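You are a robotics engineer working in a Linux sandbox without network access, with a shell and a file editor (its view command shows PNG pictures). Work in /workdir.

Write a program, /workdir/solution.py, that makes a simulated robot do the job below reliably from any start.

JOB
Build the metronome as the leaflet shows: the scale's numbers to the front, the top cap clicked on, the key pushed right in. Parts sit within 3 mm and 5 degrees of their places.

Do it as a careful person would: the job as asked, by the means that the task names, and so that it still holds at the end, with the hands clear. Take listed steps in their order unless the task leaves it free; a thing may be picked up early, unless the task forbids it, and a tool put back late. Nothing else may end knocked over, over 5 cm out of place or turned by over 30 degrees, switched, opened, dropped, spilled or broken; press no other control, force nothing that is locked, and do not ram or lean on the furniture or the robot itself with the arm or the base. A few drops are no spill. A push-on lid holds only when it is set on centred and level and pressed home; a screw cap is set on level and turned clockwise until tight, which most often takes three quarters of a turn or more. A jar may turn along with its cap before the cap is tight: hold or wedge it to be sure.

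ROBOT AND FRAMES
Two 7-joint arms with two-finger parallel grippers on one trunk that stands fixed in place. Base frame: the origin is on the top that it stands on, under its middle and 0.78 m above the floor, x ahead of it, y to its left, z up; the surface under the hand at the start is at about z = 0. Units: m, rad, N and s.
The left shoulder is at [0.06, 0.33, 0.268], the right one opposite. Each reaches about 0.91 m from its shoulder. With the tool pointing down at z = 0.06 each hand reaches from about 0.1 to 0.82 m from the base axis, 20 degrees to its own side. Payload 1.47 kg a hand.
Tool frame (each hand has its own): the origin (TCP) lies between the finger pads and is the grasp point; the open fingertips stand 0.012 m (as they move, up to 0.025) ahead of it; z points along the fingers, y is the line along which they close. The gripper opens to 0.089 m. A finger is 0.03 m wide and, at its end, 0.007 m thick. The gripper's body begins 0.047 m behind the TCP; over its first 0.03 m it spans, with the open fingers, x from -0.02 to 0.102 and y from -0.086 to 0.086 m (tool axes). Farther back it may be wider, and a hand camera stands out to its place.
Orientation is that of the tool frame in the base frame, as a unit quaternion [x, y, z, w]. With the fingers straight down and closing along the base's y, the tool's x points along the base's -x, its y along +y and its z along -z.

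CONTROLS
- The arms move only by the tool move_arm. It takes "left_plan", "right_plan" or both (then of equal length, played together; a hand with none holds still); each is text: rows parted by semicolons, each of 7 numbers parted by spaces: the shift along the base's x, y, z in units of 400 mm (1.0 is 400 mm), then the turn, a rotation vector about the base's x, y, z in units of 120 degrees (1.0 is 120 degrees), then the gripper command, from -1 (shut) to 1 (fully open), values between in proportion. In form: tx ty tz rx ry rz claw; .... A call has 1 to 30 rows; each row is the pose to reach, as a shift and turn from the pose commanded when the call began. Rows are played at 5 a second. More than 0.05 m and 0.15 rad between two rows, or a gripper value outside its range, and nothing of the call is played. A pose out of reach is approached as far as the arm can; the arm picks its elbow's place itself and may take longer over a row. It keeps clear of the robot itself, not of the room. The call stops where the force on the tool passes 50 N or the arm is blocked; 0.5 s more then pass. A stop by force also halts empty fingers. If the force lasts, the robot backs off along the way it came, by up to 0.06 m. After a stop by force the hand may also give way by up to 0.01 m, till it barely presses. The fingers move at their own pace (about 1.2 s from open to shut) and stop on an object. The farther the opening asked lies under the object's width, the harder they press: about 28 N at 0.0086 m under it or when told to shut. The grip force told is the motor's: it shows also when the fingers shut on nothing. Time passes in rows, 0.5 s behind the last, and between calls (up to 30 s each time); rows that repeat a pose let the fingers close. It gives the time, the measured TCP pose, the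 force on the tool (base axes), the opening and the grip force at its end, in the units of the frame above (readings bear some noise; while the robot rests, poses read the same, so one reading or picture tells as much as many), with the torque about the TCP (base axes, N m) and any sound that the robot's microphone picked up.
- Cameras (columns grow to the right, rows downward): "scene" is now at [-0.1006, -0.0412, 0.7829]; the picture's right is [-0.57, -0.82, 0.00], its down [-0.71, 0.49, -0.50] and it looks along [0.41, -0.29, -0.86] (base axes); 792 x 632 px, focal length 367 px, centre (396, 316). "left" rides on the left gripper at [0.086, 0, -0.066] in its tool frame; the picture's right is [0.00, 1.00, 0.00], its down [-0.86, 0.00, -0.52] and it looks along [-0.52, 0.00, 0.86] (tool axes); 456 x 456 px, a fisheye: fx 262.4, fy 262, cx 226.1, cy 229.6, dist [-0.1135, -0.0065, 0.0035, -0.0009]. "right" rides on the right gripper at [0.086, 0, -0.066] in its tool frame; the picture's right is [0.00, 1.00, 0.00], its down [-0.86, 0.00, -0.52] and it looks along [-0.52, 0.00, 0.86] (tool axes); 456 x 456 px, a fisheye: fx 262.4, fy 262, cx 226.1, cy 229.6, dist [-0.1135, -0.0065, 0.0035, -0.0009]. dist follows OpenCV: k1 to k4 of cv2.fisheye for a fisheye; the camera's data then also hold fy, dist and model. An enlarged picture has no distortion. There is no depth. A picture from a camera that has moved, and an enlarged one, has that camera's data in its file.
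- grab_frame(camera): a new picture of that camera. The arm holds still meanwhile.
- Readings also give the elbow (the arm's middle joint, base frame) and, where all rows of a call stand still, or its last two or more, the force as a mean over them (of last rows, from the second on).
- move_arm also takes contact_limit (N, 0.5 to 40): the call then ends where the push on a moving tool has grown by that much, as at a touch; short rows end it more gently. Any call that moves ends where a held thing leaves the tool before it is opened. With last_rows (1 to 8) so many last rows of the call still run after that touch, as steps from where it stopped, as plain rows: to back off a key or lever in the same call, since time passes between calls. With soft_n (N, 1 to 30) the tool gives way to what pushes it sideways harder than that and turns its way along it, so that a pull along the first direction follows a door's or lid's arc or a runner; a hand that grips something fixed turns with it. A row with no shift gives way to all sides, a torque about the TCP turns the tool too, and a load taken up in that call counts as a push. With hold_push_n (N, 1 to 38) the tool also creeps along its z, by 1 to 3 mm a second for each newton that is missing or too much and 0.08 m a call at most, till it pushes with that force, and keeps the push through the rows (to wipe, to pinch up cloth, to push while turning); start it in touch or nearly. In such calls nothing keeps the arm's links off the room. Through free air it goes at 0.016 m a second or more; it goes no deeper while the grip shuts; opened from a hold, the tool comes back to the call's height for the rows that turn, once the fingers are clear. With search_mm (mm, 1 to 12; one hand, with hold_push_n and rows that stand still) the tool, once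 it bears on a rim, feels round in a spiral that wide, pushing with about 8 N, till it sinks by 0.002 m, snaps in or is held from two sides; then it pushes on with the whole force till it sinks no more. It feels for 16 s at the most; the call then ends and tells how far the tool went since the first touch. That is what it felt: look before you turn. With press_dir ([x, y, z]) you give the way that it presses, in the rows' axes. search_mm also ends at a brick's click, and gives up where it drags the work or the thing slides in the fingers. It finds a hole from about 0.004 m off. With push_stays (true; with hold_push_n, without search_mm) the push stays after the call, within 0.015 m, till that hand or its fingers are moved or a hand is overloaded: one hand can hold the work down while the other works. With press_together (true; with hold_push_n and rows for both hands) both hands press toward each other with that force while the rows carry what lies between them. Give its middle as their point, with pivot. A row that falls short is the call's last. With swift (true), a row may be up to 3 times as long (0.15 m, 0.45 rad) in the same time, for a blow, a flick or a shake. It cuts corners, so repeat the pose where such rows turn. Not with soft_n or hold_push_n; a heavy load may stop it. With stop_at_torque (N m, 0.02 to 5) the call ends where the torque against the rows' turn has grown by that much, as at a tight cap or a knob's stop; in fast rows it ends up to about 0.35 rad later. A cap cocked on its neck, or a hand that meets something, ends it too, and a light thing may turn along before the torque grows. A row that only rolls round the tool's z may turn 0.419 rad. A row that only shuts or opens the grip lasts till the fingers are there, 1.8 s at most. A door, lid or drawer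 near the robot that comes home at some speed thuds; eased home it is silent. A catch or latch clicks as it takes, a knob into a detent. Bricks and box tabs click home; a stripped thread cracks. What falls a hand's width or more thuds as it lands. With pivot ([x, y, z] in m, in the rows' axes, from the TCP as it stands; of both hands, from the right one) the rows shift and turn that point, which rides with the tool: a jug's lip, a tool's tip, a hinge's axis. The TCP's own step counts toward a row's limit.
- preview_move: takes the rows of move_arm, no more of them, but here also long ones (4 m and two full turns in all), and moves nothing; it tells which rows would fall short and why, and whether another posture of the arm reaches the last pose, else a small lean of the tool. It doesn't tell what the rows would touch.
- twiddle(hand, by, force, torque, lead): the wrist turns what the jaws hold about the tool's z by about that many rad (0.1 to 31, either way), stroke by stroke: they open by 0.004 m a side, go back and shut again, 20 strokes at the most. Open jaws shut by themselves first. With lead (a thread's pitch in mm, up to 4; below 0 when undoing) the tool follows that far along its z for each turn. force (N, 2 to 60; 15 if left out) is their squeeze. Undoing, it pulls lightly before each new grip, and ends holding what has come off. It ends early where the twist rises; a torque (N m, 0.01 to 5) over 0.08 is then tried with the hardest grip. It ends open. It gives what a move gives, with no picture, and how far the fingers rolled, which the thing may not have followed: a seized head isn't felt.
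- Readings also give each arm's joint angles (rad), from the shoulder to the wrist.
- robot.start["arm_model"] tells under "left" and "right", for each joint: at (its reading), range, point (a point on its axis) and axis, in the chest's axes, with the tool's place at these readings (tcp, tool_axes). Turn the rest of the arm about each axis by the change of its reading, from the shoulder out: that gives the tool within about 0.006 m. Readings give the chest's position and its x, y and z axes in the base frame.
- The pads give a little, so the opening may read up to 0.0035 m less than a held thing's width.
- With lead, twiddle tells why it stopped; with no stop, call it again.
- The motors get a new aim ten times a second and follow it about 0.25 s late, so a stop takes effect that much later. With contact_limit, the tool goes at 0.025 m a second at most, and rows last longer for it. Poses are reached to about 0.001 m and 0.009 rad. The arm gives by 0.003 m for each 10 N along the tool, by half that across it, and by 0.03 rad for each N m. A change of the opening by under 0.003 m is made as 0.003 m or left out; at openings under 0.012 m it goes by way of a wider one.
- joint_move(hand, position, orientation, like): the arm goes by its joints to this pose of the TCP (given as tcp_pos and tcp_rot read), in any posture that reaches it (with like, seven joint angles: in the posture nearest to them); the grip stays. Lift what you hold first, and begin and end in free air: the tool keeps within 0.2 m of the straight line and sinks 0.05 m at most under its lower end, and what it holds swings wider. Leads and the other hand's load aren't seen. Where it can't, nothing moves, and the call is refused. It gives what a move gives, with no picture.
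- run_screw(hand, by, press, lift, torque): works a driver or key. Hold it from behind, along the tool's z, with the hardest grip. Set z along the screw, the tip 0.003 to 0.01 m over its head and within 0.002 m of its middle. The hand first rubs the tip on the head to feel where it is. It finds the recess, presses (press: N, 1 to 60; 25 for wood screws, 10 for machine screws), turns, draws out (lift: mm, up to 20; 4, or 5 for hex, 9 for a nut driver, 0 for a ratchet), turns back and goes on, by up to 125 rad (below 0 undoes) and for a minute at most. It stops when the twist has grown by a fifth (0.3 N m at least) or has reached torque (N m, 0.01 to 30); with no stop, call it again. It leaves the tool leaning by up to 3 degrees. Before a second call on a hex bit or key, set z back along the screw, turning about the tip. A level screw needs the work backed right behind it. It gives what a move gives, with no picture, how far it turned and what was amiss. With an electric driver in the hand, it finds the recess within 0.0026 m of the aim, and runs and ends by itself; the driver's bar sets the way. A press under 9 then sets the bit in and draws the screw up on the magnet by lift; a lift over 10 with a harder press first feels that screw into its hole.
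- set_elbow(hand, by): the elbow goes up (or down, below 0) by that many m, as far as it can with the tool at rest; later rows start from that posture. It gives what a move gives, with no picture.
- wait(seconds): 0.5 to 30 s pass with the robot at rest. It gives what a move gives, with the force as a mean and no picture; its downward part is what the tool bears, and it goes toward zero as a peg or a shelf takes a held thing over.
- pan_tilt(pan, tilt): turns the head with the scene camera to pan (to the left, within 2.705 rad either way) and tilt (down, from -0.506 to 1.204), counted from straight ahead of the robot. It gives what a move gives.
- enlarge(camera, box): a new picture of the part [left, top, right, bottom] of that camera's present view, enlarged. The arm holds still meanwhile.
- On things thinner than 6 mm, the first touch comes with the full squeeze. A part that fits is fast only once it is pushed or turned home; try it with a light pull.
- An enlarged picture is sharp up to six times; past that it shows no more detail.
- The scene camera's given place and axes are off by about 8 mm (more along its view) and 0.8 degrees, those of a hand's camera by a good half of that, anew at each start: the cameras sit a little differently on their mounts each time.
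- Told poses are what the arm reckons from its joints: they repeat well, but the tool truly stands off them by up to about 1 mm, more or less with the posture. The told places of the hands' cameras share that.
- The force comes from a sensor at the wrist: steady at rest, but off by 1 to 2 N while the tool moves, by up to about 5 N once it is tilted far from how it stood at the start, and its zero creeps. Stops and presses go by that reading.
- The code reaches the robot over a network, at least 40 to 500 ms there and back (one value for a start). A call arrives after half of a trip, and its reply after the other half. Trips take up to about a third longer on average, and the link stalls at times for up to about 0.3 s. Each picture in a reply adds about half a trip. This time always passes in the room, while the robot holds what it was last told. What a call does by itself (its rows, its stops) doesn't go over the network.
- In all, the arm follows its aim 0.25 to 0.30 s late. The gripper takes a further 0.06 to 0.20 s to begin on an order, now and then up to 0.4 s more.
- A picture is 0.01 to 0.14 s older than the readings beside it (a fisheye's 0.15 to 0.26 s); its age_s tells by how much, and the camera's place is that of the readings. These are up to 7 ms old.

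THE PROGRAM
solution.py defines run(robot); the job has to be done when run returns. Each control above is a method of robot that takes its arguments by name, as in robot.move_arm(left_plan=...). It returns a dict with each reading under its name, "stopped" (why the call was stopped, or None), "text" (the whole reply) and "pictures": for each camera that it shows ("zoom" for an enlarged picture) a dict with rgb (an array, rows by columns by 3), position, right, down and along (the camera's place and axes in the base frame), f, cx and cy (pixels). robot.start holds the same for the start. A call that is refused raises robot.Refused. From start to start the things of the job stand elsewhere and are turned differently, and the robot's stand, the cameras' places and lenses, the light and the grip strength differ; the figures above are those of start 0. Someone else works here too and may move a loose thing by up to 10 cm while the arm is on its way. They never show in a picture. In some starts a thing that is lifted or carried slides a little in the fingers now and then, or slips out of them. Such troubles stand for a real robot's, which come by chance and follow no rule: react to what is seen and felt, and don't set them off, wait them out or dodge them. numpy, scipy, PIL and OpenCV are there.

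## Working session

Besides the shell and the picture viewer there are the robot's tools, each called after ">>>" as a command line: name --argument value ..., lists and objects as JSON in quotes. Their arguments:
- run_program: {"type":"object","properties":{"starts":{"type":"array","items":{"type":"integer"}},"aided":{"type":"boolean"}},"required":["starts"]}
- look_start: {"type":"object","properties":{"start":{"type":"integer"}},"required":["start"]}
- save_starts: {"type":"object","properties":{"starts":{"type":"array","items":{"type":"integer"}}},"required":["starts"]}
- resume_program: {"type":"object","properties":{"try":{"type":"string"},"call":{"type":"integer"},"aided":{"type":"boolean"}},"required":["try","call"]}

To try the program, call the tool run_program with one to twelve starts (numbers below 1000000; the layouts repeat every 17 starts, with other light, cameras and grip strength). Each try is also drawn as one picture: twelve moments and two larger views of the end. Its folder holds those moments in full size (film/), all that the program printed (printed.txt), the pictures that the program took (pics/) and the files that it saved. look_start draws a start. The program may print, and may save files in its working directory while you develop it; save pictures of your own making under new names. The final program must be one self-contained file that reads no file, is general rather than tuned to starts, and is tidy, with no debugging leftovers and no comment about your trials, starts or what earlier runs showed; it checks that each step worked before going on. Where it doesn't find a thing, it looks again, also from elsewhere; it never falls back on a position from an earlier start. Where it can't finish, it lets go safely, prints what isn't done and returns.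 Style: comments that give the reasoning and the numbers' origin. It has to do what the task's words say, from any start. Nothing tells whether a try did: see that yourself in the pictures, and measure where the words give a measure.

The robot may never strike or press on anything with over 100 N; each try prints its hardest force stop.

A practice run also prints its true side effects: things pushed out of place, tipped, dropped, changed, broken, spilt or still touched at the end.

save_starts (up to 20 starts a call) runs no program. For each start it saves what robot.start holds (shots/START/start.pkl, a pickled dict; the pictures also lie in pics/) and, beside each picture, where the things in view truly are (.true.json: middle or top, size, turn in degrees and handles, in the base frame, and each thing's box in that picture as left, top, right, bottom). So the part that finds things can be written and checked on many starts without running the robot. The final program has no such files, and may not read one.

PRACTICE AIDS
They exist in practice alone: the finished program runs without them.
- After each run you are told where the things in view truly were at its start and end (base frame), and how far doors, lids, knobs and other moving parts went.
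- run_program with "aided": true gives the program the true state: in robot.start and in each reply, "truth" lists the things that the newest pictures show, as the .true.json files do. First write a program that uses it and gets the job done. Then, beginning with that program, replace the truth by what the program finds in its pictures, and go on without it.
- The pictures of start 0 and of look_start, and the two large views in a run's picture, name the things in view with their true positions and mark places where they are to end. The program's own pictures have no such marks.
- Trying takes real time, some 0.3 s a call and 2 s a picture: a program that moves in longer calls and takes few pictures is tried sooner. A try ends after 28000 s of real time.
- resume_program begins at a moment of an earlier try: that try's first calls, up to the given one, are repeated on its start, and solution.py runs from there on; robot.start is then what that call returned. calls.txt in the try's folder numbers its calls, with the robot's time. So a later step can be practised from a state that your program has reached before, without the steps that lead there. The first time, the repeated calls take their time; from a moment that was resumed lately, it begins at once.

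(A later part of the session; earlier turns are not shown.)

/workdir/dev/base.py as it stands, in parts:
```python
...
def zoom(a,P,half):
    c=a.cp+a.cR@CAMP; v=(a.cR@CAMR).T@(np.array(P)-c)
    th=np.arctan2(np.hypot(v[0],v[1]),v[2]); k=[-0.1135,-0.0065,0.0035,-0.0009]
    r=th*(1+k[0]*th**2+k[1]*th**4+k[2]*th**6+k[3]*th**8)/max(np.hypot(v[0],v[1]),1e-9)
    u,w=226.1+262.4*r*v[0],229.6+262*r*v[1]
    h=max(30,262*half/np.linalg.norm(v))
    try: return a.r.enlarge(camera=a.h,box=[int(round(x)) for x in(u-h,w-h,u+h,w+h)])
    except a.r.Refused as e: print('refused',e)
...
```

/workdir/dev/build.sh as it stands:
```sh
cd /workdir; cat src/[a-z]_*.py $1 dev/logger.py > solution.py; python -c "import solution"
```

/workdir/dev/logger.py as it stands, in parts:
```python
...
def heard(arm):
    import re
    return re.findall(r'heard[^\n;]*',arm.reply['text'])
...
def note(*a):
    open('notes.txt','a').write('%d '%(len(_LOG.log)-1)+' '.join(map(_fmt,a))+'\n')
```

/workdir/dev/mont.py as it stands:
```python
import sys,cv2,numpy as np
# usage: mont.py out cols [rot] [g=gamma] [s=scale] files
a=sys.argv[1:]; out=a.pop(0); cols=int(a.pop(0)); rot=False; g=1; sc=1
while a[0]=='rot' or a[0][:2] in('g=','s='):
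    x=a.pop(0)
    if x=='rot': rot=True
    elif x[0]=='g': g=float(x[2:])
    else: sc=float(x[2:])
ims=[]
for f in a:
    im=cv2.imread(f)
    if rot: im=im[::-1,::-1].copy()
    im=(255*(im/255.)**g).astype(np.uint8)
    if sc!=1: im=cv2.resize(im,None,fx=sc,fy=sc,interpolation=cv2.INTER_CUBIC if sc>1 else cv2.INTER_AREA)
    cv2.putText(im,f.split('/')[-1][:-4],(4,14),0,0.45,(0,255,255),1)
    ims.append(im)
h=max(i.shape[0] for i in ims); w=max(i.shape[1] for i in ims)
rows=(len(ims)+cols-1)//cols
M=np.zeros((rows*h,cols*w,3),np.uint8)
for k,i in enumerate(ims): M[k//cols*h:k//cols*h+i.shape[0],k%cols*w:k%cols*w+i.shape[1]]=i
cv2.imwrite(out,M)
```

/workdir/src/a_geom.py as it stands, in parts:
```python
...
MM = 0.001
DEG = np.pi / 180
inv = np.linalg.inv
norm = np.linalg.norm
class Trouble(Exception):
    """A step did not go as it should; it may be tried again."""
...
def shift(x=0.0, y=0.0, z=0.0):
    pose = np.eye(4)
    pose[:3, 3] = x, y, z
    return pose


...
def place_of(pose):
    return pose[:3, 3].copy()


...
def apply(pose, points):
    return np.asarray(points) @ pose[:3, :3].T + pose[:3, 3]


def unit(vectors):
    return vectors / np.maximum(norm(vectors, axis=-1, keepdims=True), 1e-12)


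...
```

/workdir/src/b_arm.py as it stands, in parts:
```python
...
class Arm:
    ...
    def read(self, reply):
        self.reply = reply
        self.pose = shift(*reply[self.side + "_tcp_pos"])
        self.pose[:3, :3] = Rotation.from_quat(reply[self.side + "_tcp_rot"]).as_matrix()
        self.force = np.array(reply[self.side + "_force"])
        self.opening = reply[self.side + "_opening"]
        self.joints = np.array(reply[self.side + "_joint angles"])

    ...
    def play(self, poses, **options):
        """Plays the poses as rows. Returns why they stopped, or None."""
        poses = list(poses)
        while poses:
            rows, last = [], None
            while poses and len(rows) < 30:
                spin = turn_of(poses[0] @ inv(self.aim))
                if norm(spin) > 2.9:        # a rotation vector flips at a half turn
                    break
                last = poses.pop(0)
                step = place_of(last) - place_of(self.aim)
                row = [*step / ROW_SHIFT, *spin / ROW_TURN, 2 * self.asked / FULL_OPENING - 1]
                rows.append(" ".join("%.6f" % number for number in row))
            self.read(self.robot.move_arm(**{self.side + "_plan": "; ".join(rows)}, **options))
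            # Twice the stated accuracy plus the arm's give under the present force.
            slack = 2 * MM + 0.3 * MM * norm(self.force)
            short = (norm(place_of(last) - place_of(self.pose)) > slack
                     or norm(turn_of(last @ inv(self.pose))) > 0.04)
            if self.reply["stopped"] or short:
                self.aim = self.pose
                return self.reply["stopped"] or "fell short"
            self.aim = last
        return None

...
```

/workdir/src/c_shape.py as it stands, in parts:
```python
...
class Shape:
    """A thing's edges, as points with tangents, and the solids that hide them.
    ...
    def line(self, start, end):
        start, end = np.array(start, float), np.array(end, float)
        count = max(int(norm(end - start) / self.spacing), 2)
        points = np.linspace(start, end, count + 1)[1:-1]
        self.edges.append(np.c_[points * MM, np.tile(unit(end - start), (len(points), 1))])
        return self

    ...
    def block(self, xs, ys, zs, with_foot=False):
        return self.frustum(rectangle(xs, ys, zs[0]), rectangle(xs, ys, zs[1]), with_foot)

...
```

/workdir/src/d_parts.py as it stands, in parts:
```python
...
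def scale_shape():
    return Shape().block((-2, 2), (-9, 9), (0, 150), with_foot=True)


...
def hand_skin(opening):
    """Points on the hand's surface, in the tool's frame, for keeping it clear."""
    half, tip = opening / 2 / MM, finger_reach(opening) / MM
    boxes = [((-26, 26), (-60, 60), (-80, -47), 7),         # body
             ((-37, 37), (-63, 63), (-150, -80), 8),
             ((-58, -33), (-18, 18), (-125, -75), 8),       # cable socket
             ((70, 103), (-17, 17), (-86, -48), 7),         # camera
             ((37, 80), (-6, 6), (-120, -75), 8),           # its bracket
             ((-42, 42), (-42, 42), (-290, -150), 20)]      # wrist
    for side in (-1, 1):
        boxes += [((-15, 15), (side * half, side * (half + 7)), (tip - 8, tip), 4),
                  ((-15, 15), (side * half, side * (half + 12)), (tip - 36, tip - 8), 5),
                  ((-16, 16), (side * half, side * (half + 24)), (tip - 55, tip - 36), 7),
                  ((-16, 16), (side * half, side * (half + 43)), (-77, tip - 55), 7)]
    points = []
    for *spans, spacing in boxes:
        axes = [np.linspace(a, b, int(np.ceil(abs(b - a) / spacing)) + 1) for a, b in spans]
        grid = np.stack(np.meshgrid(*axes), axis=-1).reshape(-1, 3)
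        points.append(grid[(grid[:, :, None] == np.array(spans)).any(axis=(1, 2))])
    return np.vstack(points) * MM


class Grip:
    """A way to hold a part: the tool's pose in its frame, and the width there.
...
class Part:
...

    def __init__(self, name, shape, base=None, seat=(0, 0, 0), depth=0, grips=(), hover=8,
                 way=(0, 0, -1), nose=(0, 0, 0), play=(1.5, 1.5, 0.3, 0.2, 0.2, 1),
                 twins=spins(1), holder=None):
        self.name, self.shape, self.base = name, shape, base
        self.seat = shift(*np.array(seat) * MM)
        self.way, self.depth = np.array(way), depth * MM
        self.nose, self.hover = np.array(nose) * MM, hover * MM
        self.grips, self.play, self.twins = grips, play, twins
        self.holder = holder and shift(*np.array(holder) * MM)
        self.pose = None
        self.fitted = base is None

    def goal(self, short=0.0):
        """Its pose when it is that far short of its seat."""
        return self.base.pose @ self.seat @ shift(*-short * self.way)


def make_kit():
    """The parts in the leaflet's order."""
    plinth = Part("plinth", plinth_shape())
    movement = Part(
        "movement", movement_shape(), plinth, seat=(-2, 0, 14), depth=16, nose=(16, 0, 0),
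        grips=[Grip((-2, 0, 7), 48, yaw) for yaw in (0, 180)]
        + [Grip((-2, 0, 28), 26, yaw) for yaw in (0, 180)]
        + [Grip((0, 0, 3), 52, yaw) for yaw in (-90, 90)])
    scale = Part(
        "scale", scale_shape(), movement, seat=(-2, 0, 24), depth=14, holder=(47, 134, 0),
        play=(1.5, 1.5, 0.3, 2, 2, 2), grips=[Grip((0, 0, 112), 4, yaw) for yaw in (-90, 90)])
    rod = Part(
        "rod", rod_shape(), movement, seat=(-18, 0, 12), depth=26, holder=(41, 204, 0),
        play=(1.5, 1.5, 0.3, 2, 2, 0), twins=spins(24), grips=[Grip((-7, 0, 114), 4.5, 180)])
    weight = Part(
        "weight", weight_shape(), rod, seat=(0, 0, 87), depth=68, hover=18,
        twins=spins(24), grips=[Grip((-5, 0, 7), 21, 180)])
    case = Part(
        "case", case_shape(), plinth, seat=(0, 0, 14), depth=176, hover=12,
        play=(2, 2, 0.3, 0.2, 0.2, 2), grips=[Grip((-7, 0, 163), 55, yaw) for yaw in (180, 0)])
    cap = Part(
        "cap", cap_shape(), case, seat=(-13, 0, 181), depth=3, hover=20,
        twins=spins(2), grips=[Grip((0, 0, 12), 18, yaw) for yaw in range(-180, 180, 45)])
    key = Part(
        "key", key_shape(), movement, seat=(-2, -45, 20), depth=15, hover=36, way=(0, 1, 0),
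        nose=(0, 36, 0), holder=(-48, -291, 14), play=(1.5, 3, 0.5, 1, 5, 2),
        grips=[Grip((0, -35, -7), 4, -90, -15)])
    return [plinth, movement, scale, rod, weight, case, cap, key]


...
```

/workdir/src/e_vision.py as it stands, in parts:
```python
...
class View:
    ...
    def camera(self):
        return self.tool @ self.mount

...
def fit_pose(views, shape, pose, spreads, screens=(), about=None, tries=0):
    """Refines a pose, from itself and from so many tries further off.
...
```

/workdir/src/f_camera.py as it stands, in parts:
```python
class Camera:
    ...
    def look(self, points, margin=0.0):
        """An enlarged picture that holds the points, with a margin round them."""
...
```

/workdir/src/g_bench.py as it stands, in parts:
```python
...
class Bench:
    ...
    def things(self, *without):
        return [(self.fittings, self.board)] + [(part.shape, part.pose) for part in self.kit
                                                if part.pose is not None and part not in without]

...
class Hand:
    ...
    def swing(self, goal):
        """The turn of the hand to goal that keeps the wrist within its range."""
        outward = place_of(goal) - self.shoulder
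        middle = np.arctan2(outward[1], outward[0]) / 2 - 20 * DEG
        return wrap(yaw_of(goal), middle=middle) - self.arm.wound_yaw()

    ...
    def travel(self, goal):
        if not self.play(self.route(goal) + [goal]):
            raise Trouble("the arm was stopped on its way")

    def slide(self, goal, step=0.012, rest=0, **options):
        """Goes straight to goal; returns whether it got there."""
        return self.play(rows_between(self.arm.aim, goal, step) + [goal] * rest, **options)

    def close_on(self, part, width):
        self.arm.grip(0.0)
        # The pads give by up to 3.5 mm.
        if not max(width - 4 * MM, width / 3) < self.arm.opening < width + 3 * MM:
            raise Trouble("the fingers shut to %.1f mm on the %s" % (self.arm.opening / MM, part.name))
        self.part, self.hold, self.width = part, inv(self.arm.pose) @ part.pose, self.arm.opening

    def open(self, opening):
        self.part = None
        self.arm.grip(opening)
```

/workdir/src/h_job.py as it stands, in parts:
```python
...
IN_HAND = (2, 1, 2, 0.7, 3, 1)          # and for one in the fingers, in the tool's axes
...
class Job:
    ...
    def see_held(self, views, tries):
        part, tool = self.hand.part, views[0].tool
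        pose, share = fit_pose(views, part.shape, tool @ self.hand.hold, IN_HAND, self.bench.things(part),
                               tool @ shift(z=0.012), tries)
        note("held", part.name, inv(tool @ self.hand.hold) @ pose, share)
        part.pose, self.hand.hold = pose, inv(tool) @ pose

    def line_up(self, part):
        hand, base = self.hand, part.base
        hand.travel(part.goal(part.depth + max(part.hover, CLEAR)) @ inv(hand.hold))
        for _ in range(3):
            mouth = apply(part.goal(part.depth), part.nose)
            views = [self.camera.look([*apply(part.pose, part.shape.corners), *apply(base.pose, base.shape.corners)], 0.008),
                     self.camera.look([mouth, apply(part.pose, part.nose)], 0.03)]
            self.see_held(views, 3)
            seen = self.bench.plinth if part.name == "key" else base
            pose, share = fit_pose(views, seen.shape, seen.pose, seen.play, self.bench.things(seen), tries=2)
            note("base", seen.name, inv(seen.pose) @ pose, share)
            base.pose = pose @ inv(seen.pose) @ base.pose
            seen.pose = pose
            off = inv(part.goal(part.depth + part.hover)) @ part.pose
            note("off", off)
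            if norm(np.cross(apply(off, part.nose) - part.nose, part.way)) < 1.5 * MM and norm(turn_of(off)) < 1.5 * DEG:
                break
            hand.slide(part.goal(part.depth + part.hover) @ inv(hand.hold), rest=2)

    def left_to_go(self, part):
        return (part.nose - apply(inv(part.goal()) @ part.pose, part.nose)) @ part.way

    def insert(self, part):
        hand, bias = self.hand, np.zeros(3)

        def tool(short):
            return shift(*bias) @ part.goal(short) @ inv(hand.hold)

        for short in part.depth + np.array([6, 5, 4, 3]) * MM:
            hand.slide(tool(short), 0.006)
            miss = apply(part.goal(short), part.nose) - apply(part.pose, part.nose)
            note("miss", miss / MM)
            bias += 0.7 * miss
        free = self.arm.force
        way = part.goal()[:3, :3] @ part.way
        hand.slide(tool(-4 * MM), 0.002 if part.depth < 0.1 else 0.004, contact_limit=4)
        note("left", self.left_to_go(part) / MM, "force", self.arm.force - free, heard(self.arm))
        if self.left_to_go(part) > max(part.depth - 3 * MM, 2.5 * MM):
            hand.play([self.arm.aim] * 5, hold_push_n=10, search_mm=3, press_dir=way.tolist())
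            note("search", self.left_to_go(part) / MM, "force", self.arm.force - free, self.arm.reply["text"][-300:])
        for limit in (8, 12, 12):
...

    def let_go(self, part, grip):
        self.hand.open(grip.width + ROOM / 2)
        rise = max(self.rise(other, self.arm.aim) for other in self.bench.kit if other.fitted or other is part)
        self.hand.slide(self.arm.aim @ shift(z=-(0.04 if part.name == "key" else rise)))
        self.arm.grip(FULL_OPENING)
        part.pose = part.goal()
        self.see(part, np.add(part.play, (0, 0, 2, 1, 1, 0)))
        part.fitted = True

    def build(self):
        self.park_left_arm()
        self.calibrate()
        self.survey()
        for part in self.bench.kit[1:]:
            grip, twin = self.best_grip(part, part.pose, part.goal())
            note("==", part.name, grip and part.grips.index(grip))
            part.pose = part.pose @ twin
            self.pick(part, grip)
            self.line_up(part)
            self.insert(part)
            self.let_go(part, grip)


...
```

```bash
cd /workdir; cat runs/010_start1/notes.txt | cut -c1-400
```

```text
16 board [259.1 -310.1 8.5 0.0 0.0 -0.1] miss 1.00
18 case [-63.3 -162.0 -0.1 0.0 0.1 130.2] 0.74
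18 cap [37.5 -285.8 -0.0 -0.0 -0.0 -1.0] 0.65
20 movement [-40.3 290.0 0.0 -0.0 -0.0 6.1] 0.53
20 weight [-45.6 144.6 -0.0 -0.0 -0.0 8.0] 0.71
20 == movement 0
22 see movement [-0.5 -0.0 0.5 0.0 -0.0 -0.9] 0.78
25 see movement [-0.0 -0.3 0.3 -0.0 -0.0 0.0] 0.72
26 opening 48.00 force [0.3 0.1 -0.2]
28 held movement [0.3 0.3 0.9 -0.0 -0.2 0.1] 0.75
31 held movement [-0.2 -0.1 -0.0 -0.1 0.4 -0.1] 0.74
31 base plinth [-0.8 0.6 0.1 0.0 -0.1 -0.4] 0.65
31 off [0.5 -0.4 1.8 -0.0 0.5 0.6]
32 miss [0.5 0.2 -0.1]
33 miss [0.4 -0.0 -0.2]
34 miss [-0.9 0.0 0.4]
35 miss [-0.3 -0.6 -0.1]
36 stop stopped in row 10 (right hand): the force on the tool changed by as much as was asked; the commanded pose now lies on the row's line, as far along as the tool got
36 left 3.22 force [0.0 0.0 3.2] []
37 stop stopped in row 4 (right hand): the force on the tool changed by as much as was asked; the commanded pose now lies on the row's line, as far along as the tool got
37 left 3.09 force [0.1 0.8 2.0] []
38 eased 3.96 force [1.7 -0.2 0.1]
42 see movement [-0.1 0.2 2.5 -0.0 0.1 0.0] 0.86
42 == scale 0
44 see scale [-0.2 -0.1 0.0 -0.1 1.9 -0.5] 0.76
47 see scale [0.4 0.8 -0.0 -2.1 -0.0 0.2] 0.82
48 opening 3.60 force [0.1 0.2 -0.4]
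50 held scale [-0.5 3.2 -0.3 1.3 -0.0 0.0] 0.88
53 held scale [0.4 3.5 -0.1 1.5 -0.3 -0.2] 0.94
53 base movement [0.8 -0.1 0.1 0.0 0.0 -0.0] 0.79
53 off [-0.8 3.5 1.3 1.2 -0.6 -0.0]
56 held scale [-0.1 1.1 0.1 0.4 0.1 -0.3] 0.96
56 base movement [-0.1 -0.3 0.1 -0.0 -0.0 -0.0] 0.78
56 off [-0.5 0.9 0.1 0.3 -0.0 -0.3]
57 miss [0.1 0.4 0.3]
58 miss [0.1 0.4 -0.8]
59 miss [-0.0 0.3 0.7]
60 miss [-0.0 0.3 -0.5]
61 stop stopped in row 4 (right hand): the force on the tool changed by as much as was asked; the commanded pose now lies on the row's line, as far along as the tool got
61 left 14.46 force [0.2 -0.4 0.6] []
62 search 13.36 force [1.2 -1.9 8.2] 698, -0.39, 0.4473]
right joints allow a turn about the tool's z of: [1.745, -5.934]
the right tool went since the first touch: [-0.0022, 0.0003, -0.001]
chest position: [0.0, 0.0001, 0.268]
chest axes: [[1.0, 0.0, 0.0001], [0.0, 1.0, -0.0001], [-0.0001, 0.0001, 1.0]]
head pan, tilt: [-0.689, 1.044]
63 stop stopped in row 7 (right hand): the force on the tool changed by as much as was asked; the commanded pose now lies on the row's line, as far along as the tool got
63 left 13.40 force [0.3 -0.1 0.8] []
64 eased 13.59 force [1.8 -0.1 0.3]
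68 see scale [4.5 0.0 0.3 -0.8 -1.4 0.2] 0.49
68 == rod 0
70 see rod [1.6 0.6 0.0 -1.2 0.9 -0.0] 0.68
73 see rod [0.3 0.1 0.0 0.0 0.4 0.0] 0.69
74 opening 4.30 force [-0.3 0.4 -0.1]
76 held rod [4.0 -0.5 -0.4 -0.3 -1.8 0.0] 0.58
77 stop fell short
```

```bash
cd /workdir && cat > dev/calls.py <<'E'
import sys; sys.path.insert(0,'/workdir/dev')
import pickle,glob,numpy as np
from scipy.spatial.transform import Rotation as R
L=pickle.load(open(glob.glob(f'/workdir/runs/{sys.argv[1]}/log.pkl')[0],'rb'))
a,b=int(sys.argv[2]),int(sys.argv[3]); name=sys.argv[4] if len(sys.argv)>4 else None
for i,(n,k,o) in list(enumerate(L))[a:b+1]:
    s='%d %s %s'%(i,n,{q:(v.count(';')+1 if 'plan' in q else np.round(v,2).tolist() if q!='hand' else v) for q,v in k.items() if q not in('camera','box')})
    if 'right_tcp_pos' in o:
        M=R.from_quat(o['right_tcp_rot']).as_matrix()
        s+=' t%.0f %s yaw%.0f z%s F%s o%.1f'%(o['t'],(np.array(o['right_tcp_pos'])*1000).round(1).tolist(),np.degrees(np.arctan2(M[1,0],M[0,0])),np.degrees(M[:2,2]).round(1).tolist(),o['right_force'],o['right_opening']*1000)
    s+=' '+str(o.get('stopped') or '')[:70]+str(o.get('heard',''))+str(o.get('refused',''))
    if name=='text': s+='\n'+o['text']
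    elif name: s+=''.join(' T%s %s %s'%(t['centre'],t.get('yaw'),t.get('tilt')) for t in o.get('truth',[]) if name in t['name'])
    print(s)
E
python dev/calls.py 010_start1 44 77 scale; python dev/calls.py 010_start1 77 77 text; python dev/mont.py /tmp/m.png 4 rot $(ls runs/010_start1/pics/*zoom.png | tail -16 | head -12)
```

```text
44 enlarge {}  T[0.309, -0.175, 0.083] -90.0 2
45 move_arm {'right_plan': 3} t88 [310.0, -175.8, 198.1] yaw-90 z[-1.6, -0.3] F[-0.4, 0.4, 0.2] o17.5  T[0.309, -0.175, 0.083] -90.0 2
46 move_arm {'right_plan': 12, 'contact_limit': 5} t91 [310.0, -175.6, 144.5] yaw-90 z[-1.6, -0.3] F[0.1, 0.2, -0.4] o17.5  T[0.309, -0.175, 0.083] -90.0 2
47 enlarge {}  T[0.309, -0.175, 0.083] -90.0 2
48 move_arm {'right_plan': 3} t94 [310.0, -175.6, 144.7] yaw-90 z[-1.6, -0.3] F[0.1, 0.2, -0.4] o3.6  T[0.308, -0.175, 0.083] -91.0 2
49 move_arm {'right_plan': 9} t96 [311.1, -174.0, 186.6] yaw-90 z[-1.6, -0.3] F[-0.1, 0.3, -0.6] o3.6  T[0.309, -0.173, 0.125] -90.0 2
50 enlarge {}  T[0.309, -0.173, 0.125] -90.0 2
51 move_arm {'right_plan': 11} t99 [252.7, -314.1, 209.3] yaw-90 z[0.5, 0.3] F[0.1, 0.4, -0.7] o3.6  T[0.253, -0.313, 0.148] -90.0 1
52 enlarge {}  T[0.253, -0.313, 0.148] -90.0 1
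53 enlarge {}  T[0.253, -0.313, 0.148] -90.0 1
54 move_arm {'right_plan': 3} t101 [253.9, -315.0, 207.9] yaw-90 z[0.1, -1.1] F[0.2, 0.4, -0.2] o3.6  T[0.254, -0.315, 0.147] -90.0 1
55 enlarge {}  T[0.254, -0.315, 0.147] -90.0 1
56 enlarge {}  T[0.254, -0.315, 0.147] -90.0 1
57 move_arm {'right_plan': 1} t103 [254.1, -314.8, 205.8] yaw-90 z[0.2, -1.7] F[-0.1, 0.4, -0.6] o3.6  T[0.254, -0.316, 0.144] -90.0 2
58 move_arm {'right_plan': 1} t104 [254.1, -314.8, 205.9] yaw-90 z[0.2, -1.7] F[0.0, 0.5, -0.4] o3.6  T[0.254, -0.316, 0.144] -90.0 1
59 move_arm {'right_plan': 1} t105 [254.2, -314.7, 203.4] yaw-90 z[0.2, -1.7] F[0.0, 0.5, -0.2] o3.6  T[0.254, -0.316, 0.142] -90.0 1
60 move_arm {'right_plan': 1} t106 [254.2, -314.7, 203.6] yaw-90 z[0.2, -1.7] F[-0.1, 0.6, -0.2] o3.6  T[0.255, -0.316, 0.142] -90.0 1
61 move_arm {'right_plan': 11, 'contact_limit': 4} t107 [254.4, -314.3, 200.6] yaw-90 z[0.2, -1.7] F[0.1, 0.2, 0.4] o3.6 stopped in row 4 (right hand): the force on the tool changed by as muc T[0.255, -0.315, 0.139] -90.0 1
62 move_arm {'right_plan': 5, 'hold_push_n': 10, 'search_mm': 3, 'press_dir': [-0.0, 0.0, -1.0]} t124 [252.9, -313.6, 199.5] yaw-91 z[1.0, -2.0] F[1.1, -1.3, 8.0] o3.6  T[0.254, -0.316, 0.139] -91.0 3
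63 move_arm {'right_plan': 22, 'contact_limit': 8} t126 [252.9, -314.3, 199.5] yaw-90 z[0.9, -1.4] F[0.2, 0.5, 0.6] o3.6 stopped in row 7 (right hand): the force on the tool changed by as muc T[0.254, -0.316, 0.139] -90.0 3
64 move_arm {'right_plan': 1} t127 [251.4, -314.0, 199.7] yaw-90 z[0.6, -1.5] F[1.7, 0.5, 0.1] o3.6  T[0.253, -0.316, 0.139] -90.0 3
65 move_arm {'right_plan': 3} t128 [251.2, -313.2, 199.7] yaw-90 z[0.2, -1.2] F[0.0, 0.6, -0.3] o10.8  T[0.257, -0.226, 0.045] 92.0 112
66 move_arm {'right_plan': 5} t130 [250.0, -312.9, 253.2] yaw-90 z[0.2, -1.2] F[0.0, 0.2, -0.4] o10.8  T[0.257, -0.226, 0.045] 92.0 112
67 move_arm {'right_plan': 3} t132 [249.9, -312.9, 253.2] yaw-90 z[0.2, -1.2] F[0.1, 0.1, -0.5] o88.3  T[0.257, -0.226, 0.045] 92.0 112
68 enlarge {}  T[0.257, -0.226, 0.045] 92.0 112
69 move_arm {'right_plan': 16} t137 [293.9, -107.5, 201.4] yaw-165 z[-0.4, 0.1] F[0.2, 0.3, 0.0] o50.4  T[0.257, -0.226, 0.045] 92.0 112
70 enlarge {}  T[0.257, -0.226, 0.045] 92.0 112
71 move_arm {'right_plan': 3} t139 [296.5, -103.0, 201.7] yaw-165 z[-0.7, -1.5] F[-0.1, 0.3, -0.5] o18.4  T[0.257, -0.226, 0.045] 92.0 112
72 move_arm {'right_plan': 12, 'contact_limit': 5} t142 [296.8, -102.8, 147.5] yaw-165 z[-0.7, -1.5] F[-0.2, 0.3, 0.1] o18.4  T[0.257, -0.226, 0.045] 92.0 112
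73 enlarge {}  T[0.257, -0.226, 0.045] 92.0 112
74 move_arm {'right_plan': 3} t144 [296.9, -102.8, 147.6] yaw-165 z[-0.7, -1.5] F[-0.3, 0.4, -0.1] o4.3  T[0.257, -0.226, 0.045] 92.0 112
75 move_arm {'right_plan': 9} t146 [297.4, -101.9, 189.4] yaw-165 z[-0.7, -1.5] F[-0.1, 0.8, -0.6] o4.3  T[0.257, -0.226, 0.045] 92.0 112
76 enlarge {}  T[0.257, -0.226, 0.045] 92.0 112
77 move_arm {'right_plan': 20} t152 [232.0, -309.5, 230.2] yaw179 z[-1.6, 0.2] F[-0.3, 0.1, -0.4] o4.3  T[0.257, -0.226, 0.045] 92.0 112
77 move_arm {'right_plan': 20} t152 [232.0, -309.5, 230.2] yaw179 z[-1.6, 0.2] F[-0.3, 0.1, -0.4] o4.3 
t: 152.5
left_tcp_pos: [0.2802, 0.4998, 0.4601]
left_tcp_rot: [-0.001, 1.0, -0.001, 0.0]
left_force: [0.1, 0.2, -0.4]
left_wrist_torque: [-0.02, 0.01, -0.01]
left_opening: 0.0888
left_grip_force: 0.1
left_joint angles: [1.096, -1.082, -0.581, 1.775, -0.67, 2.248, -2.805]
left_elbow: [-0.0231, 0.555, 0.4441]
right_tcp_pos: [0.232, -0.3095, 0.2302]
right_tcp_rot: [0.01, 1.0, 0.002, -0.014]
right_force: [-0.3, 0.1, -0.4]
right_wrist_torque: [-0.02, -0.04, 0.02]
right_opening: 0.0043
right_grip_force: 21.2
right_joint angles: [-0.574, -1.283, 0.436, 2.789, 0.408, 1.632, 2.733]
right_elbow: [-0.1531, -0.1659, 0.3969]
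right hand out of reach, approached as far as the arm can: row 18 (row 18: the arm would meet the robot's body; short by 0.018 m and 0.0 rad)
right joints allow a turn about the tool's z of: [0.0, -6.283]
chest position: [0.0, 0.0001, 0.268]
chest axes: [[1.0, 0.0, 0.0], [0.0, 1.0, 0.0], [0.0, 0.0, 1.0]]
head pan, tilt: [-0.689, 1.044]
```

View /tmp/m.png

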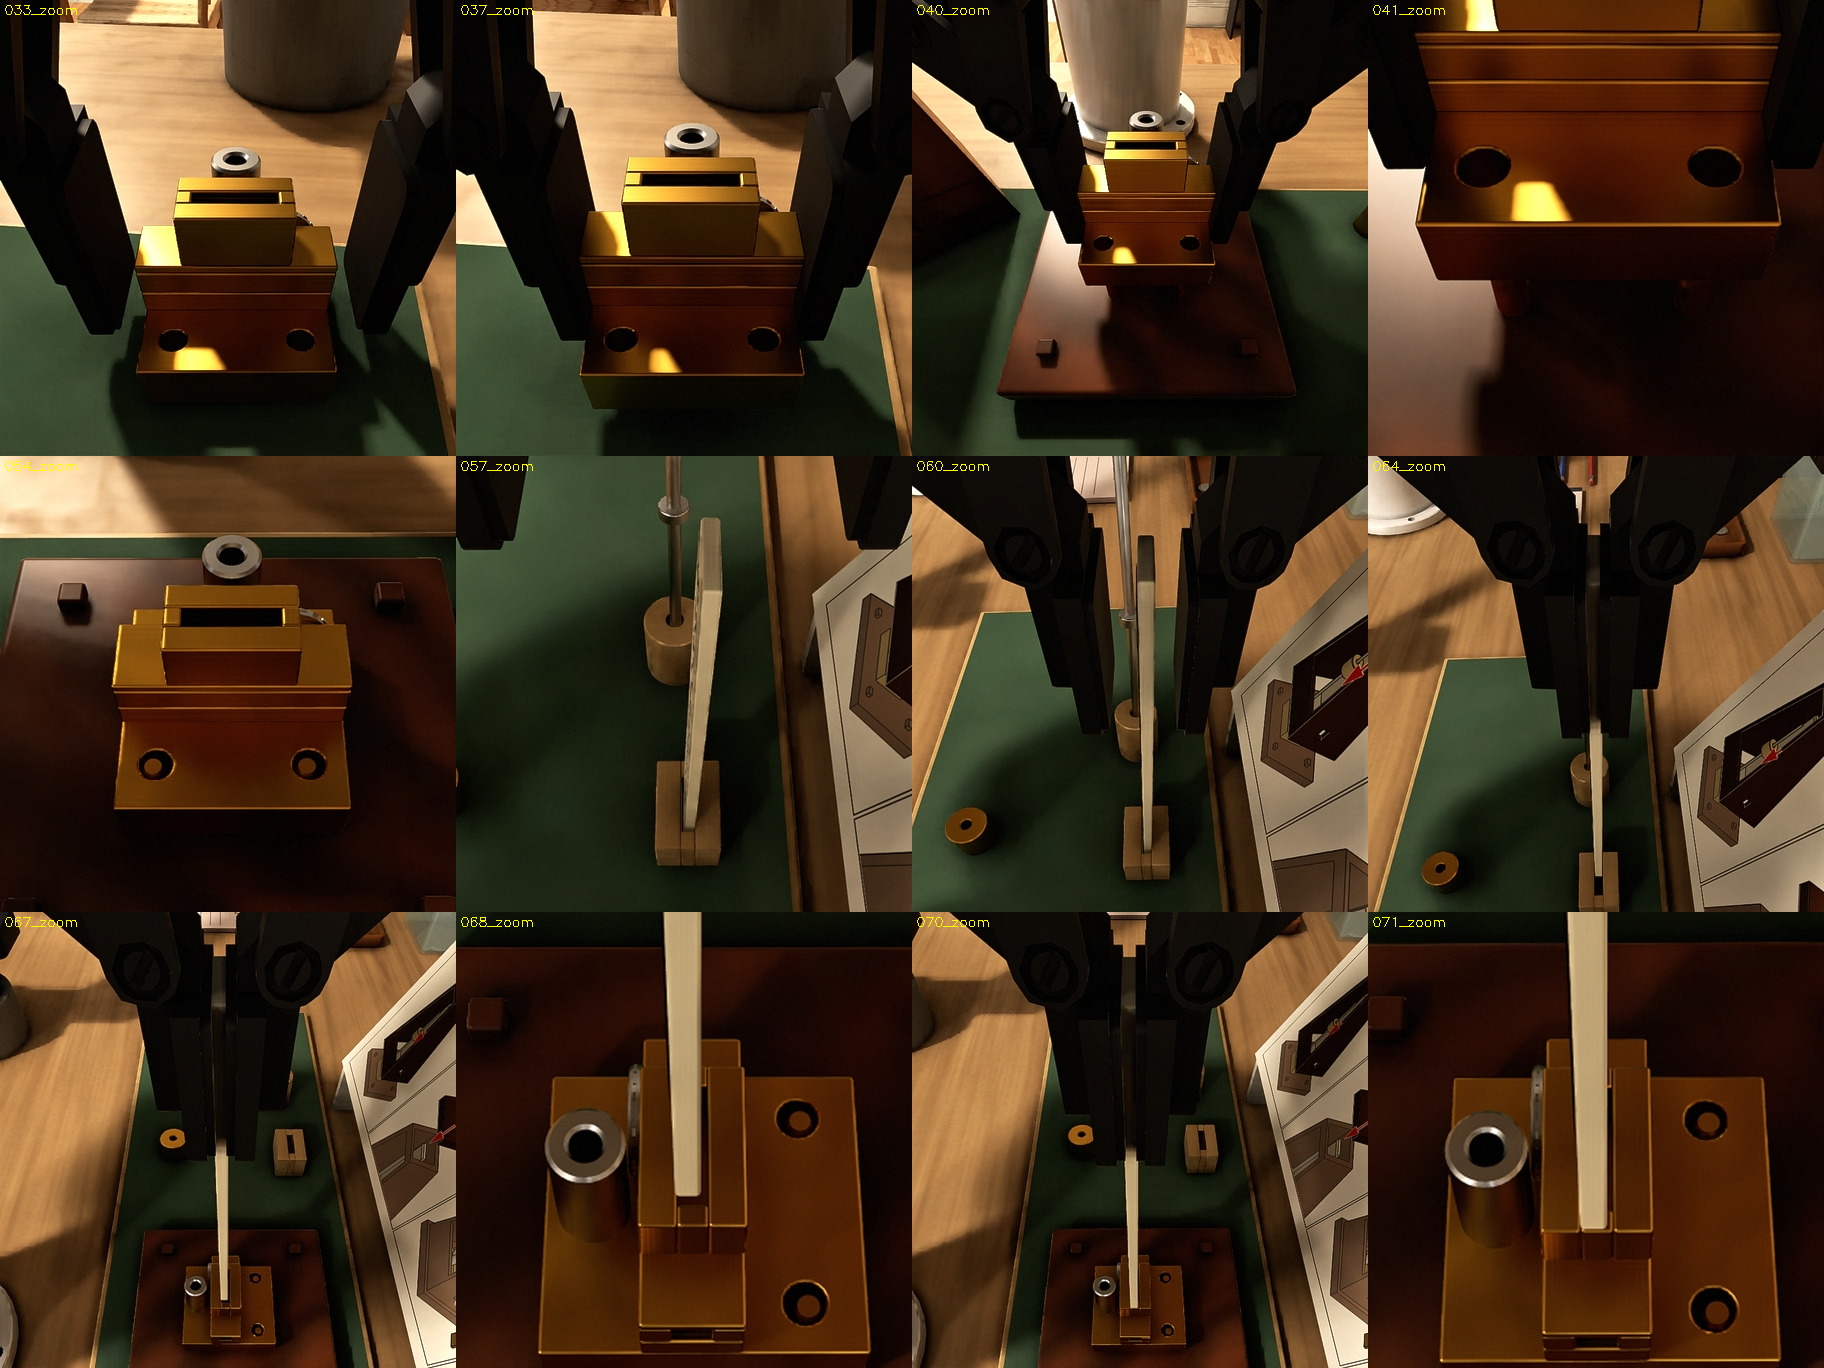

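```bash
cd /workdir && python - <<'E'
import pickle,numpy as np
from scipy.spatial.transform import Rotation as R
L=pickle.load(open('runs/010_start1/log.pkl','rb'))
for i,(n,k,o) in enumerate(L):
    if 'right_plan' in k and k['right_plan'].count(';')>9 and 'contact_limit' not in k:
        M=R.from_quat(o['right_tcp_rot']).as_matrix()
        print(i,o['right_tcp_pos'],'%.0f'%np.degrees(np.arctan2(M[1,0],M[0,0])),o['right_joint angles'],o["right joints allow a turn about the tool's z of"] if "right joints allow a turn about the tool's z of" in o else '')
print([k for k in L[0][2]['arm_model']['right']], L[0][2]['arm_model']['right'].get('tcp'))
E
python - <<'E'
import cv2,numpy as np,glob
P='/workdir/runs/010_start1/pics/'
fs=sorted(glob.glob(P+'*zoom.png'))
a=cv2.imread(P+'068_zoom.png')[::-1,::-1][200:352,160:312]; b=cv2.imread(P+'054_zoom.png')[::-1,::-1][60:212,160:312]
ims=[cv2.resize(x,None,fx=3,fy=3,interpolation=cv2.INTER_CUBIC) for x in (a,b)]+[cv2.imread(f)[::-1,::-1] for f in fs[-2:]]
cv2.imwrite('/tmp/m.png',(255*(np.hstack(ims)/255.)**.7).astype(np.uint8))
E
```

```text
4 [0.2901, -0.3296, 0.33] -90 [-0.778, -1.15, 0.62, 2.429, 0.243, 1.611, 1.154] [0.349, -6.283]
6 [0.2695, -0.3415, 0.2655] 70 [0.321, -1.22, -0.506, 2.73, -0.155, 1.422, -1.117] [5.76, -2.793]
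11 [0.2532, -0.3122, 0.2494] 30 [0.18, -1.072, -0.059, 2.745, -0.054, 1.464, -0.365] [3.491, -4.189]
13 [0.262, -0.3273, 0.25] -60 [-0.316, -0.923, 0.117, 2.667, 0.222, 1.518, 0.766] [3.316, -5.585]
15 [0.2542, -0.3121, 0.25] -150 [-0.747, -1.26, 0.503, 2.702, 0.48, 1.653, 2.079] [0.349, -6.283]
17 [0.2374, -0.4485, 0.4088] -90 [-0.471, -0.962, 0.108, 2.292, -0.199, 1.684, 1.127] [3.84, -5.76]
19 [0.238, -0.1178, 0.3147] -90 [-0.415, -1.117, 0.75, 2.288, 0.588, 1.787, 1.691] [0.873, -6.283]
21 [0.2175, -0.0202, 0.0868] 6 [-0.232, -0.641, 1.372, 2.604, 0.857, 0.892, 0.36] [2.967, -3.84]
29 [0.2545, -0.3103, 0.0773] 0 [-0.192, -0.871, 0.45, 3.145, 0.456, 0.874, -0.201] [0.0, -4.014]
43 [0.3057, -0.1757, 0.198] -90 [0.469, -0.611, 0.086, 2.672, 0.052, 1.079, 2.087] [1.745, -6.283]
51 [0.2527, -0.3141, 0.2093] -90 [0.284, -1.108, -0.164, 2.866, -0.147, 1.368, 1.815] [1.92, -6.109]
69 [0.2939, -0.1075, 0.2014] -165 [-0.496, -1.016, 1.0, 2.501, 0.81, 1.428, 2.923] [0.175, -6.283]
77 [0.232, -0.3095, 0.2302] 179 [-0.574, -1.283, 0.436, 2.789, 0.408, 1.632, 2.733] [0.0, -6.283]
['at', 'range', 'point', 'axis', 'slides', 'tcp', 'tool_axes'] [0.068, -0.7304, 0.031]
```

View /tmp/m.png

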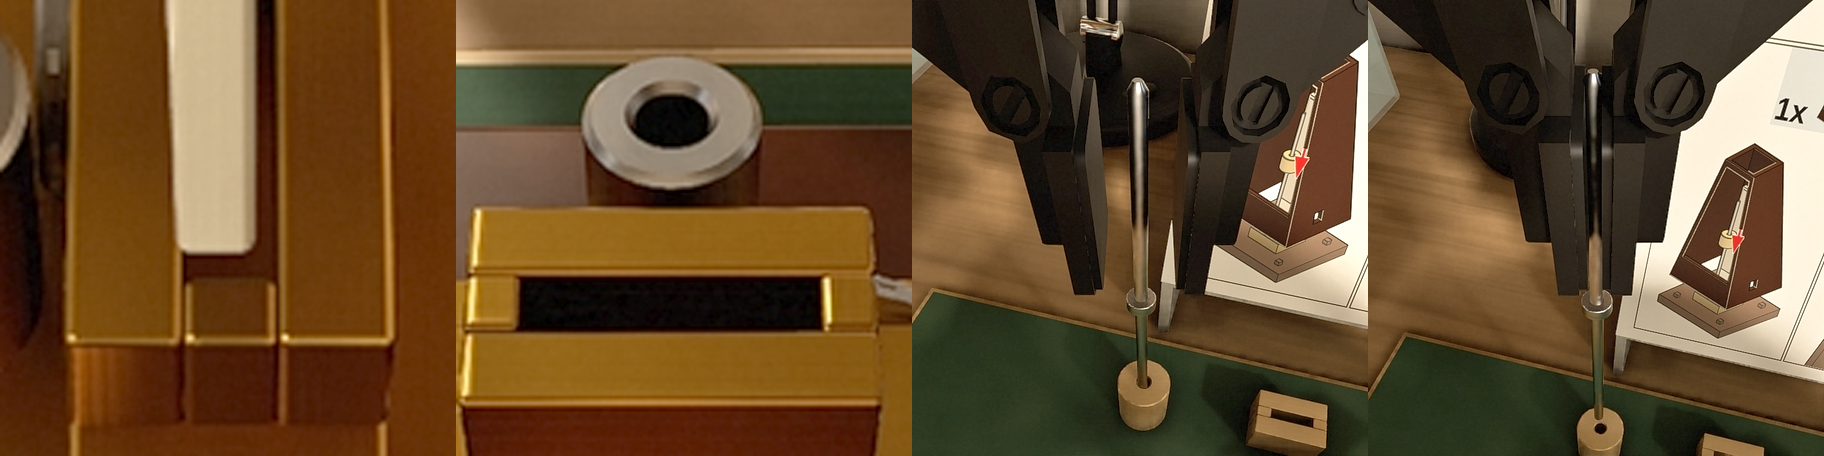

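```bash
cd /workdir && cat > dev/ed.py <<'E'
import glob
def sub(key,*pairs):
    p=glob.glob(f'/workdir/src/{key}_*.py')[0]; s=open(p).read()
    for a,b in zip(pairs[::2],pairs[1::2]):
        assert s.count(a)==1,(s.count(a),a); s=s.replace(a,b)
    open(p,'w').write(s)
def between(key,a,b,new):
    p=glob.glob(f'/workdir/src/{key}_*.py')[0]; s=open(p).read()
    i=s.index(a); j=s.index(b,i+1) if b else len(s)
    open(p,'w').write(s[:i]+new+s[j:])
E
python - <<'E'
import sys; sys.path.insert(0,'dev'); from ed import *
sub('c','''        count = max(int(norm(end - start) / self.spacing), 2)
        points = np.linspace(start, end, count + 1)[1:-1]
''','''        # A long edge errs as a whole, so it must not outweigh the short ones by much.
        count = int(np.clip(norm(end - start) / self.spacing, 8, 22))
        points = np.linspace(start, end, count + 2)[1:-1]
''')
sub('b','''            if self.reply["stopped"] or short:
                self.aim = self.pose
''','''            if "lies on the row's line" in (self.reply["stopped"] or ""):
                way = unit(place_of(last) - place_of(self.aim))
                self.aim = shift(*way * (way @ (place_of(self.pose) - place_of(last)))) @ last
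                return self.reply["stopped"]
            if self.reply["stopped"] or short:
                self.aim = self.pose
''')
sub('d','''             ((37, 80), (-6, 6), (-120, -75), 8),           # its bracket
             ((-42, 42), (-42, 42), (-290, -150), 20)]      # wrist
''','''             ((37, 80), (-6, 6), (-120, -75), 8)]           # its bracket
''','''    points = []
    for *spans''','''    points = [[(42 * np.cos(angle), 42 * np.sin(angle), z)  # wrist
               for angle in np.arange(0, 360, 20) * DEG for z in range(-290, -150, 15)]]
    for *spans''',
'Shape().block((-2, 2), (-9, 9), (0, 150), with_foot=True)','Shape().block((-1.9, 1.9), (-8.9, 8.9), (0.1, 149.9), with_foot=True)',
'grips=(), hover=8,','grips=(), hovers=((0, 0, 10),),',
'self.nose, self.hover = np.array(nose) * MM, hover * MM','self.nose, self.hovers = np.array(nose) * MM, np.array(hovers) * MM',
'grips=[Grip((-7, 0, 114), 4.5, 180)]','hovers=[(0, 22, 10)],\n        grips=[Grip((-7, 0, 114), 4.5, 0)]',
'depth=68, hover=18,','depth=68, hovers=[(0, 80, 20), (0, 0, 25)],',
'Grip((-5, 0, 7), 21, 180)','Grip((-7, 0, 7), 21, 0)',
'depth=176, hover=12,','depth=176,',
'for yaw in (180, 0)])','for yaw in (0,)])',
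'depth=3, hover=20,','depth=3, hovers=[(0, 0, 25)],',
'hover=36,','hovers=[(0, -36, 0)],')
sub('g','middle = np.arctan2(outward[1], outward[0]) / 2 - 20 * DEG','middle = 0.6 * np.arctan2(outward[1], outward[0])',
'''inv(self.arm.pose) @ part.pose, self.arm.opening
''','''inv(self.arm.pose) @ part.pose, self.arm.opening
        self.taken = self.hold
''')
sub('h','fit_pose(views, part.shape, tool @ self.hand.hold, IN_HAND','fit_pose(views, part.shape, tool @ self.hand.taken, IN_HAND',
'inv(tool @ self.hand.hold) @ pose, share)','inv(tool @ self.hand.taken) @ pose, share)',
'''            self.line_up(part)
''','')
between('h','    def line_up','    def let_go','''    def line_up(self, part):
        hand, base, views = self.hand, part.base, []
        seen = self.bench.plinth if part.name == "key" else base
        for hover in part.hovers:
            hand.travel(part.goal(part.depth) @ shift(*hover) @ inv(hand.hold))
            mouth = apply(part.goal(part.depth), part.nose)
            views += [self.camera.look([*apply(part.pose, part.shape.corners), *apply(seen.pose, seen.shape.corners)], 0.008),
                      self.camera.look([mouth, apply(part.pose, part.nose)], 0.03)]
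        self.see_held(views[-2:], 3)
        pose, share = fit_pose(views, seen.shape, seen.pose, seen.play, self.bench.things(seen), tries=2)
        note("base", seen.name, inv(seen.pose) @ pose, share)
        base.pose = pose @ inv(seen.pose) @ base.pose
        seen.pose = pose

    def left_to_go(self, part):
        return (part.nose - apply(inv(part.goal()) @ part.pose, part.nose)) @ part.way

    def insert(self, part):
        hand = self.hand

        def tool(short):
            return shift(*bias) @ part.goal(short) @ inv(hand.hold)

        for attempt in range(4):
            self.line_up(part)
            bias, way = np.zeros(3), part.goal()[:3, :3] @ part.way
            hand.slide(tool(self.left_to_go(part)), 0.006)
            for short in part.depth + np.array([8, 6, 4]) * MM:
                hand.slide(tool(short), 0.006)
                miss = apply(part.goal(short), part.nose) - apply(part.pose, part.nose)
                note("miss", miss / MM)
                bias += 0.7 * (miss - way * (way @ miss))
            free = self.arm.force
            hand.slide(tool(-6 * MM), 0.002 if part.depth < 0.1 else 0.004, contact_limit=4)
            left = self.left_to_go(part)
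            note("left", left / MM, "force", self.arm.force - free, "at", inv(part.goal()) @ part.pose, heard(self.arm))
            if left < max(part.depth / 2, 6 * MM):
                break
            hand.slide(shift(*-way * 0.012) @ self.arm.aim)
            hand.taken = hand.taken @ shift(*part.way * (left - part.depth))
        else:
            raise Trouble("the %s does not go in" % part.name)
        profile = []
        for _ in range(20):
            hand.slide(shift(*way * 1.2 * MM) @ self.arm.aim)
            push = (free - self.arm.force) @ way
            profile.append("%.1f:%.0f%s" % (self.left_to_go(part) / MM, push, "".join(heard(self.arm))))
            if push > (12 if part.name in ("case", "weight") else 36) or self.left_to_go(part) < -3 * MM:
                break
        note("press", *profile)
        hand.slide(shift(*-way * 0.0003 * push) @ self.arm.aim)
        note("eased", self.left_to_go(part) / MM, "force", self.arm.force - free)

''')
E
sh dev/build.sh
```

```text
(no output)
```

>>> run_program --starts '[1]' --aided true

```text
start 1: the program ran to its end; ended at 181 s after 127 calls; force stops 0; side effects: met rod is still touched; picture: runs/011_start1/film.png
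truly, at the start (base frame, m): clockwork movement middle [0.219, -0.02, 0.028], turned -85.0 degrees; tempo scale middle [0.309, -0.175, 0.083], turned -90.0 degrees; pendulum rod middle [0.302, -0.103, 0.086], turned -90.0 degrees; sliding weight middle [0.214, -0.165, 0.016], turned 12.0 degrees; pyramid case middle [0.196, -0.472, 0.1], turned 40.0 degrees; winding key middle [0.211, -0.601, 0.022], turned -90.0 degrees; top cap middle [0.296, -0.595, 0.022], turned -90.0 degrees; mug middle [0.588, -0.119, 0.588], turned -95.0 degrees; silver bangle middle [0.28, -0.82, 0.006], turned 0.0 degrees; desk calculator middle [0.594, -0.287, 0.549], turned 3.0 degrees; bench lamp middle [0.501, 0.01, 0.228], turned -90.0 degrees; ultrasonic cleaner start button middle [0.407, -0.72, 0.048], slid to -0.0 (shut 0.0, open 0.003); running medal middle [0.36, -0.83, 0.003], turned 0.0 degrees; denim patch middle [0.263, -0.996, 0.001], its own corners [[0.198, -1.065, 0.001], [0.326, -1.058, 0.005], [0.325, -0.931, 0.001], [0.197, -0.937, 0.001]], 100% lying open; leaflet middle [0.45, -0.31, 0.154], turned -90.0 degrees
truly, at the end (base frame, m): clockwork movement middle [0.257, -0.31, 0.044], turned -90.0 degrees; tempo scale middle [0.256, -0.31, 0.127], turned -90.0 degrees; pendulum rod middle [0.304, -0.101, 0.127], turned -90.0 degrees; sliding weight middle [0.214, -0.165, 0.016], turned 12.0 degrees; pyramid case middle [0.196, -0.472, 0.1], turned 40.0 degrees; top cap middle [0.297, -0.595, 0.022], turned -90.0 degrees; leaflet middle [0.45, -0.31, 0.154], turned -90.0 degrees; metronome plinth middle [0.26, -0.31, 0.023], turned -90.0 degrees; project board middle [0.259, -0.31, 0.019], turned -90.0 degrees; bench lamp middle [0.501, 0.01, 0.228], turned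 -90.0 degrees; bench lamp switch middle [0.573, -0.037, 0.022], slid to -0.0 (shut 0.0, open 0.002); coin middle [0.413, 0.214, 0.005], turned -141.0 degrees; coin middle [0.388, 0.223, 0.005], turned -71.0 degrees; coin middle [0.422, 0.237, 0.005], turned 8.0 degrees; coin middle [0.374, 0.253, 0.005], turned -54.0 degrees; coin middle [0.399, 0.248, 0.005], turned -162.0 degrees
truly, parts that move: ultrasonic cleaner start button slides from 0 (shut) to 3 (open) mm: -0 at the start, -0 to -0 on the way, -0 at the end; ultrasonic cleaner lid turns from 0 (shut) to 100 (open) degrees: -0 at the start, -0 to -0 on the way, -0 at the end; bench lamp switch slides from 0 (shut) to 2 (open) mm: -0 at the start, -0 to -0 on the way, -0 at the end
Traceback (most recent call last):
  File "solution.py", line 1128, in run
    try: _run(r)
         ~~~~^^^
  File "solution.py", line 1106, in run
    Job(robot).build()
    ~~~~~~~~~~~~~~~~^^
  File "solution.py", line 1101, in build
    self.insert(part)
    ~~~~~~~~~~~^^^^^^
  File "solution.py", line 1054, in insert
    self.line_up(part)
    ~~~~~~~~~~~~^^^^^^
  File "solution.py", line 1034, in line_up
    hand.travel(part.goal(part.depth) @ shift(*hover) @ inv(hand.hold))
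    ~~~~~~~~~~~^^^^^^^^^^^^^^^^^^^^^^^^^^^^^^^^^^^^^^^^^^^^^^^^^^^^^^^^
  File "solution.py", line 875, in travel
    if not self.play(self.route(goal) + [goal]):
                     ~~~~~~~~~~^^^^^^
  File "solution.py", line 861, in route
    raise Trouble("there is no clear way for the hand")
<run_path>.Trouble: there is no clear way for the hand
```

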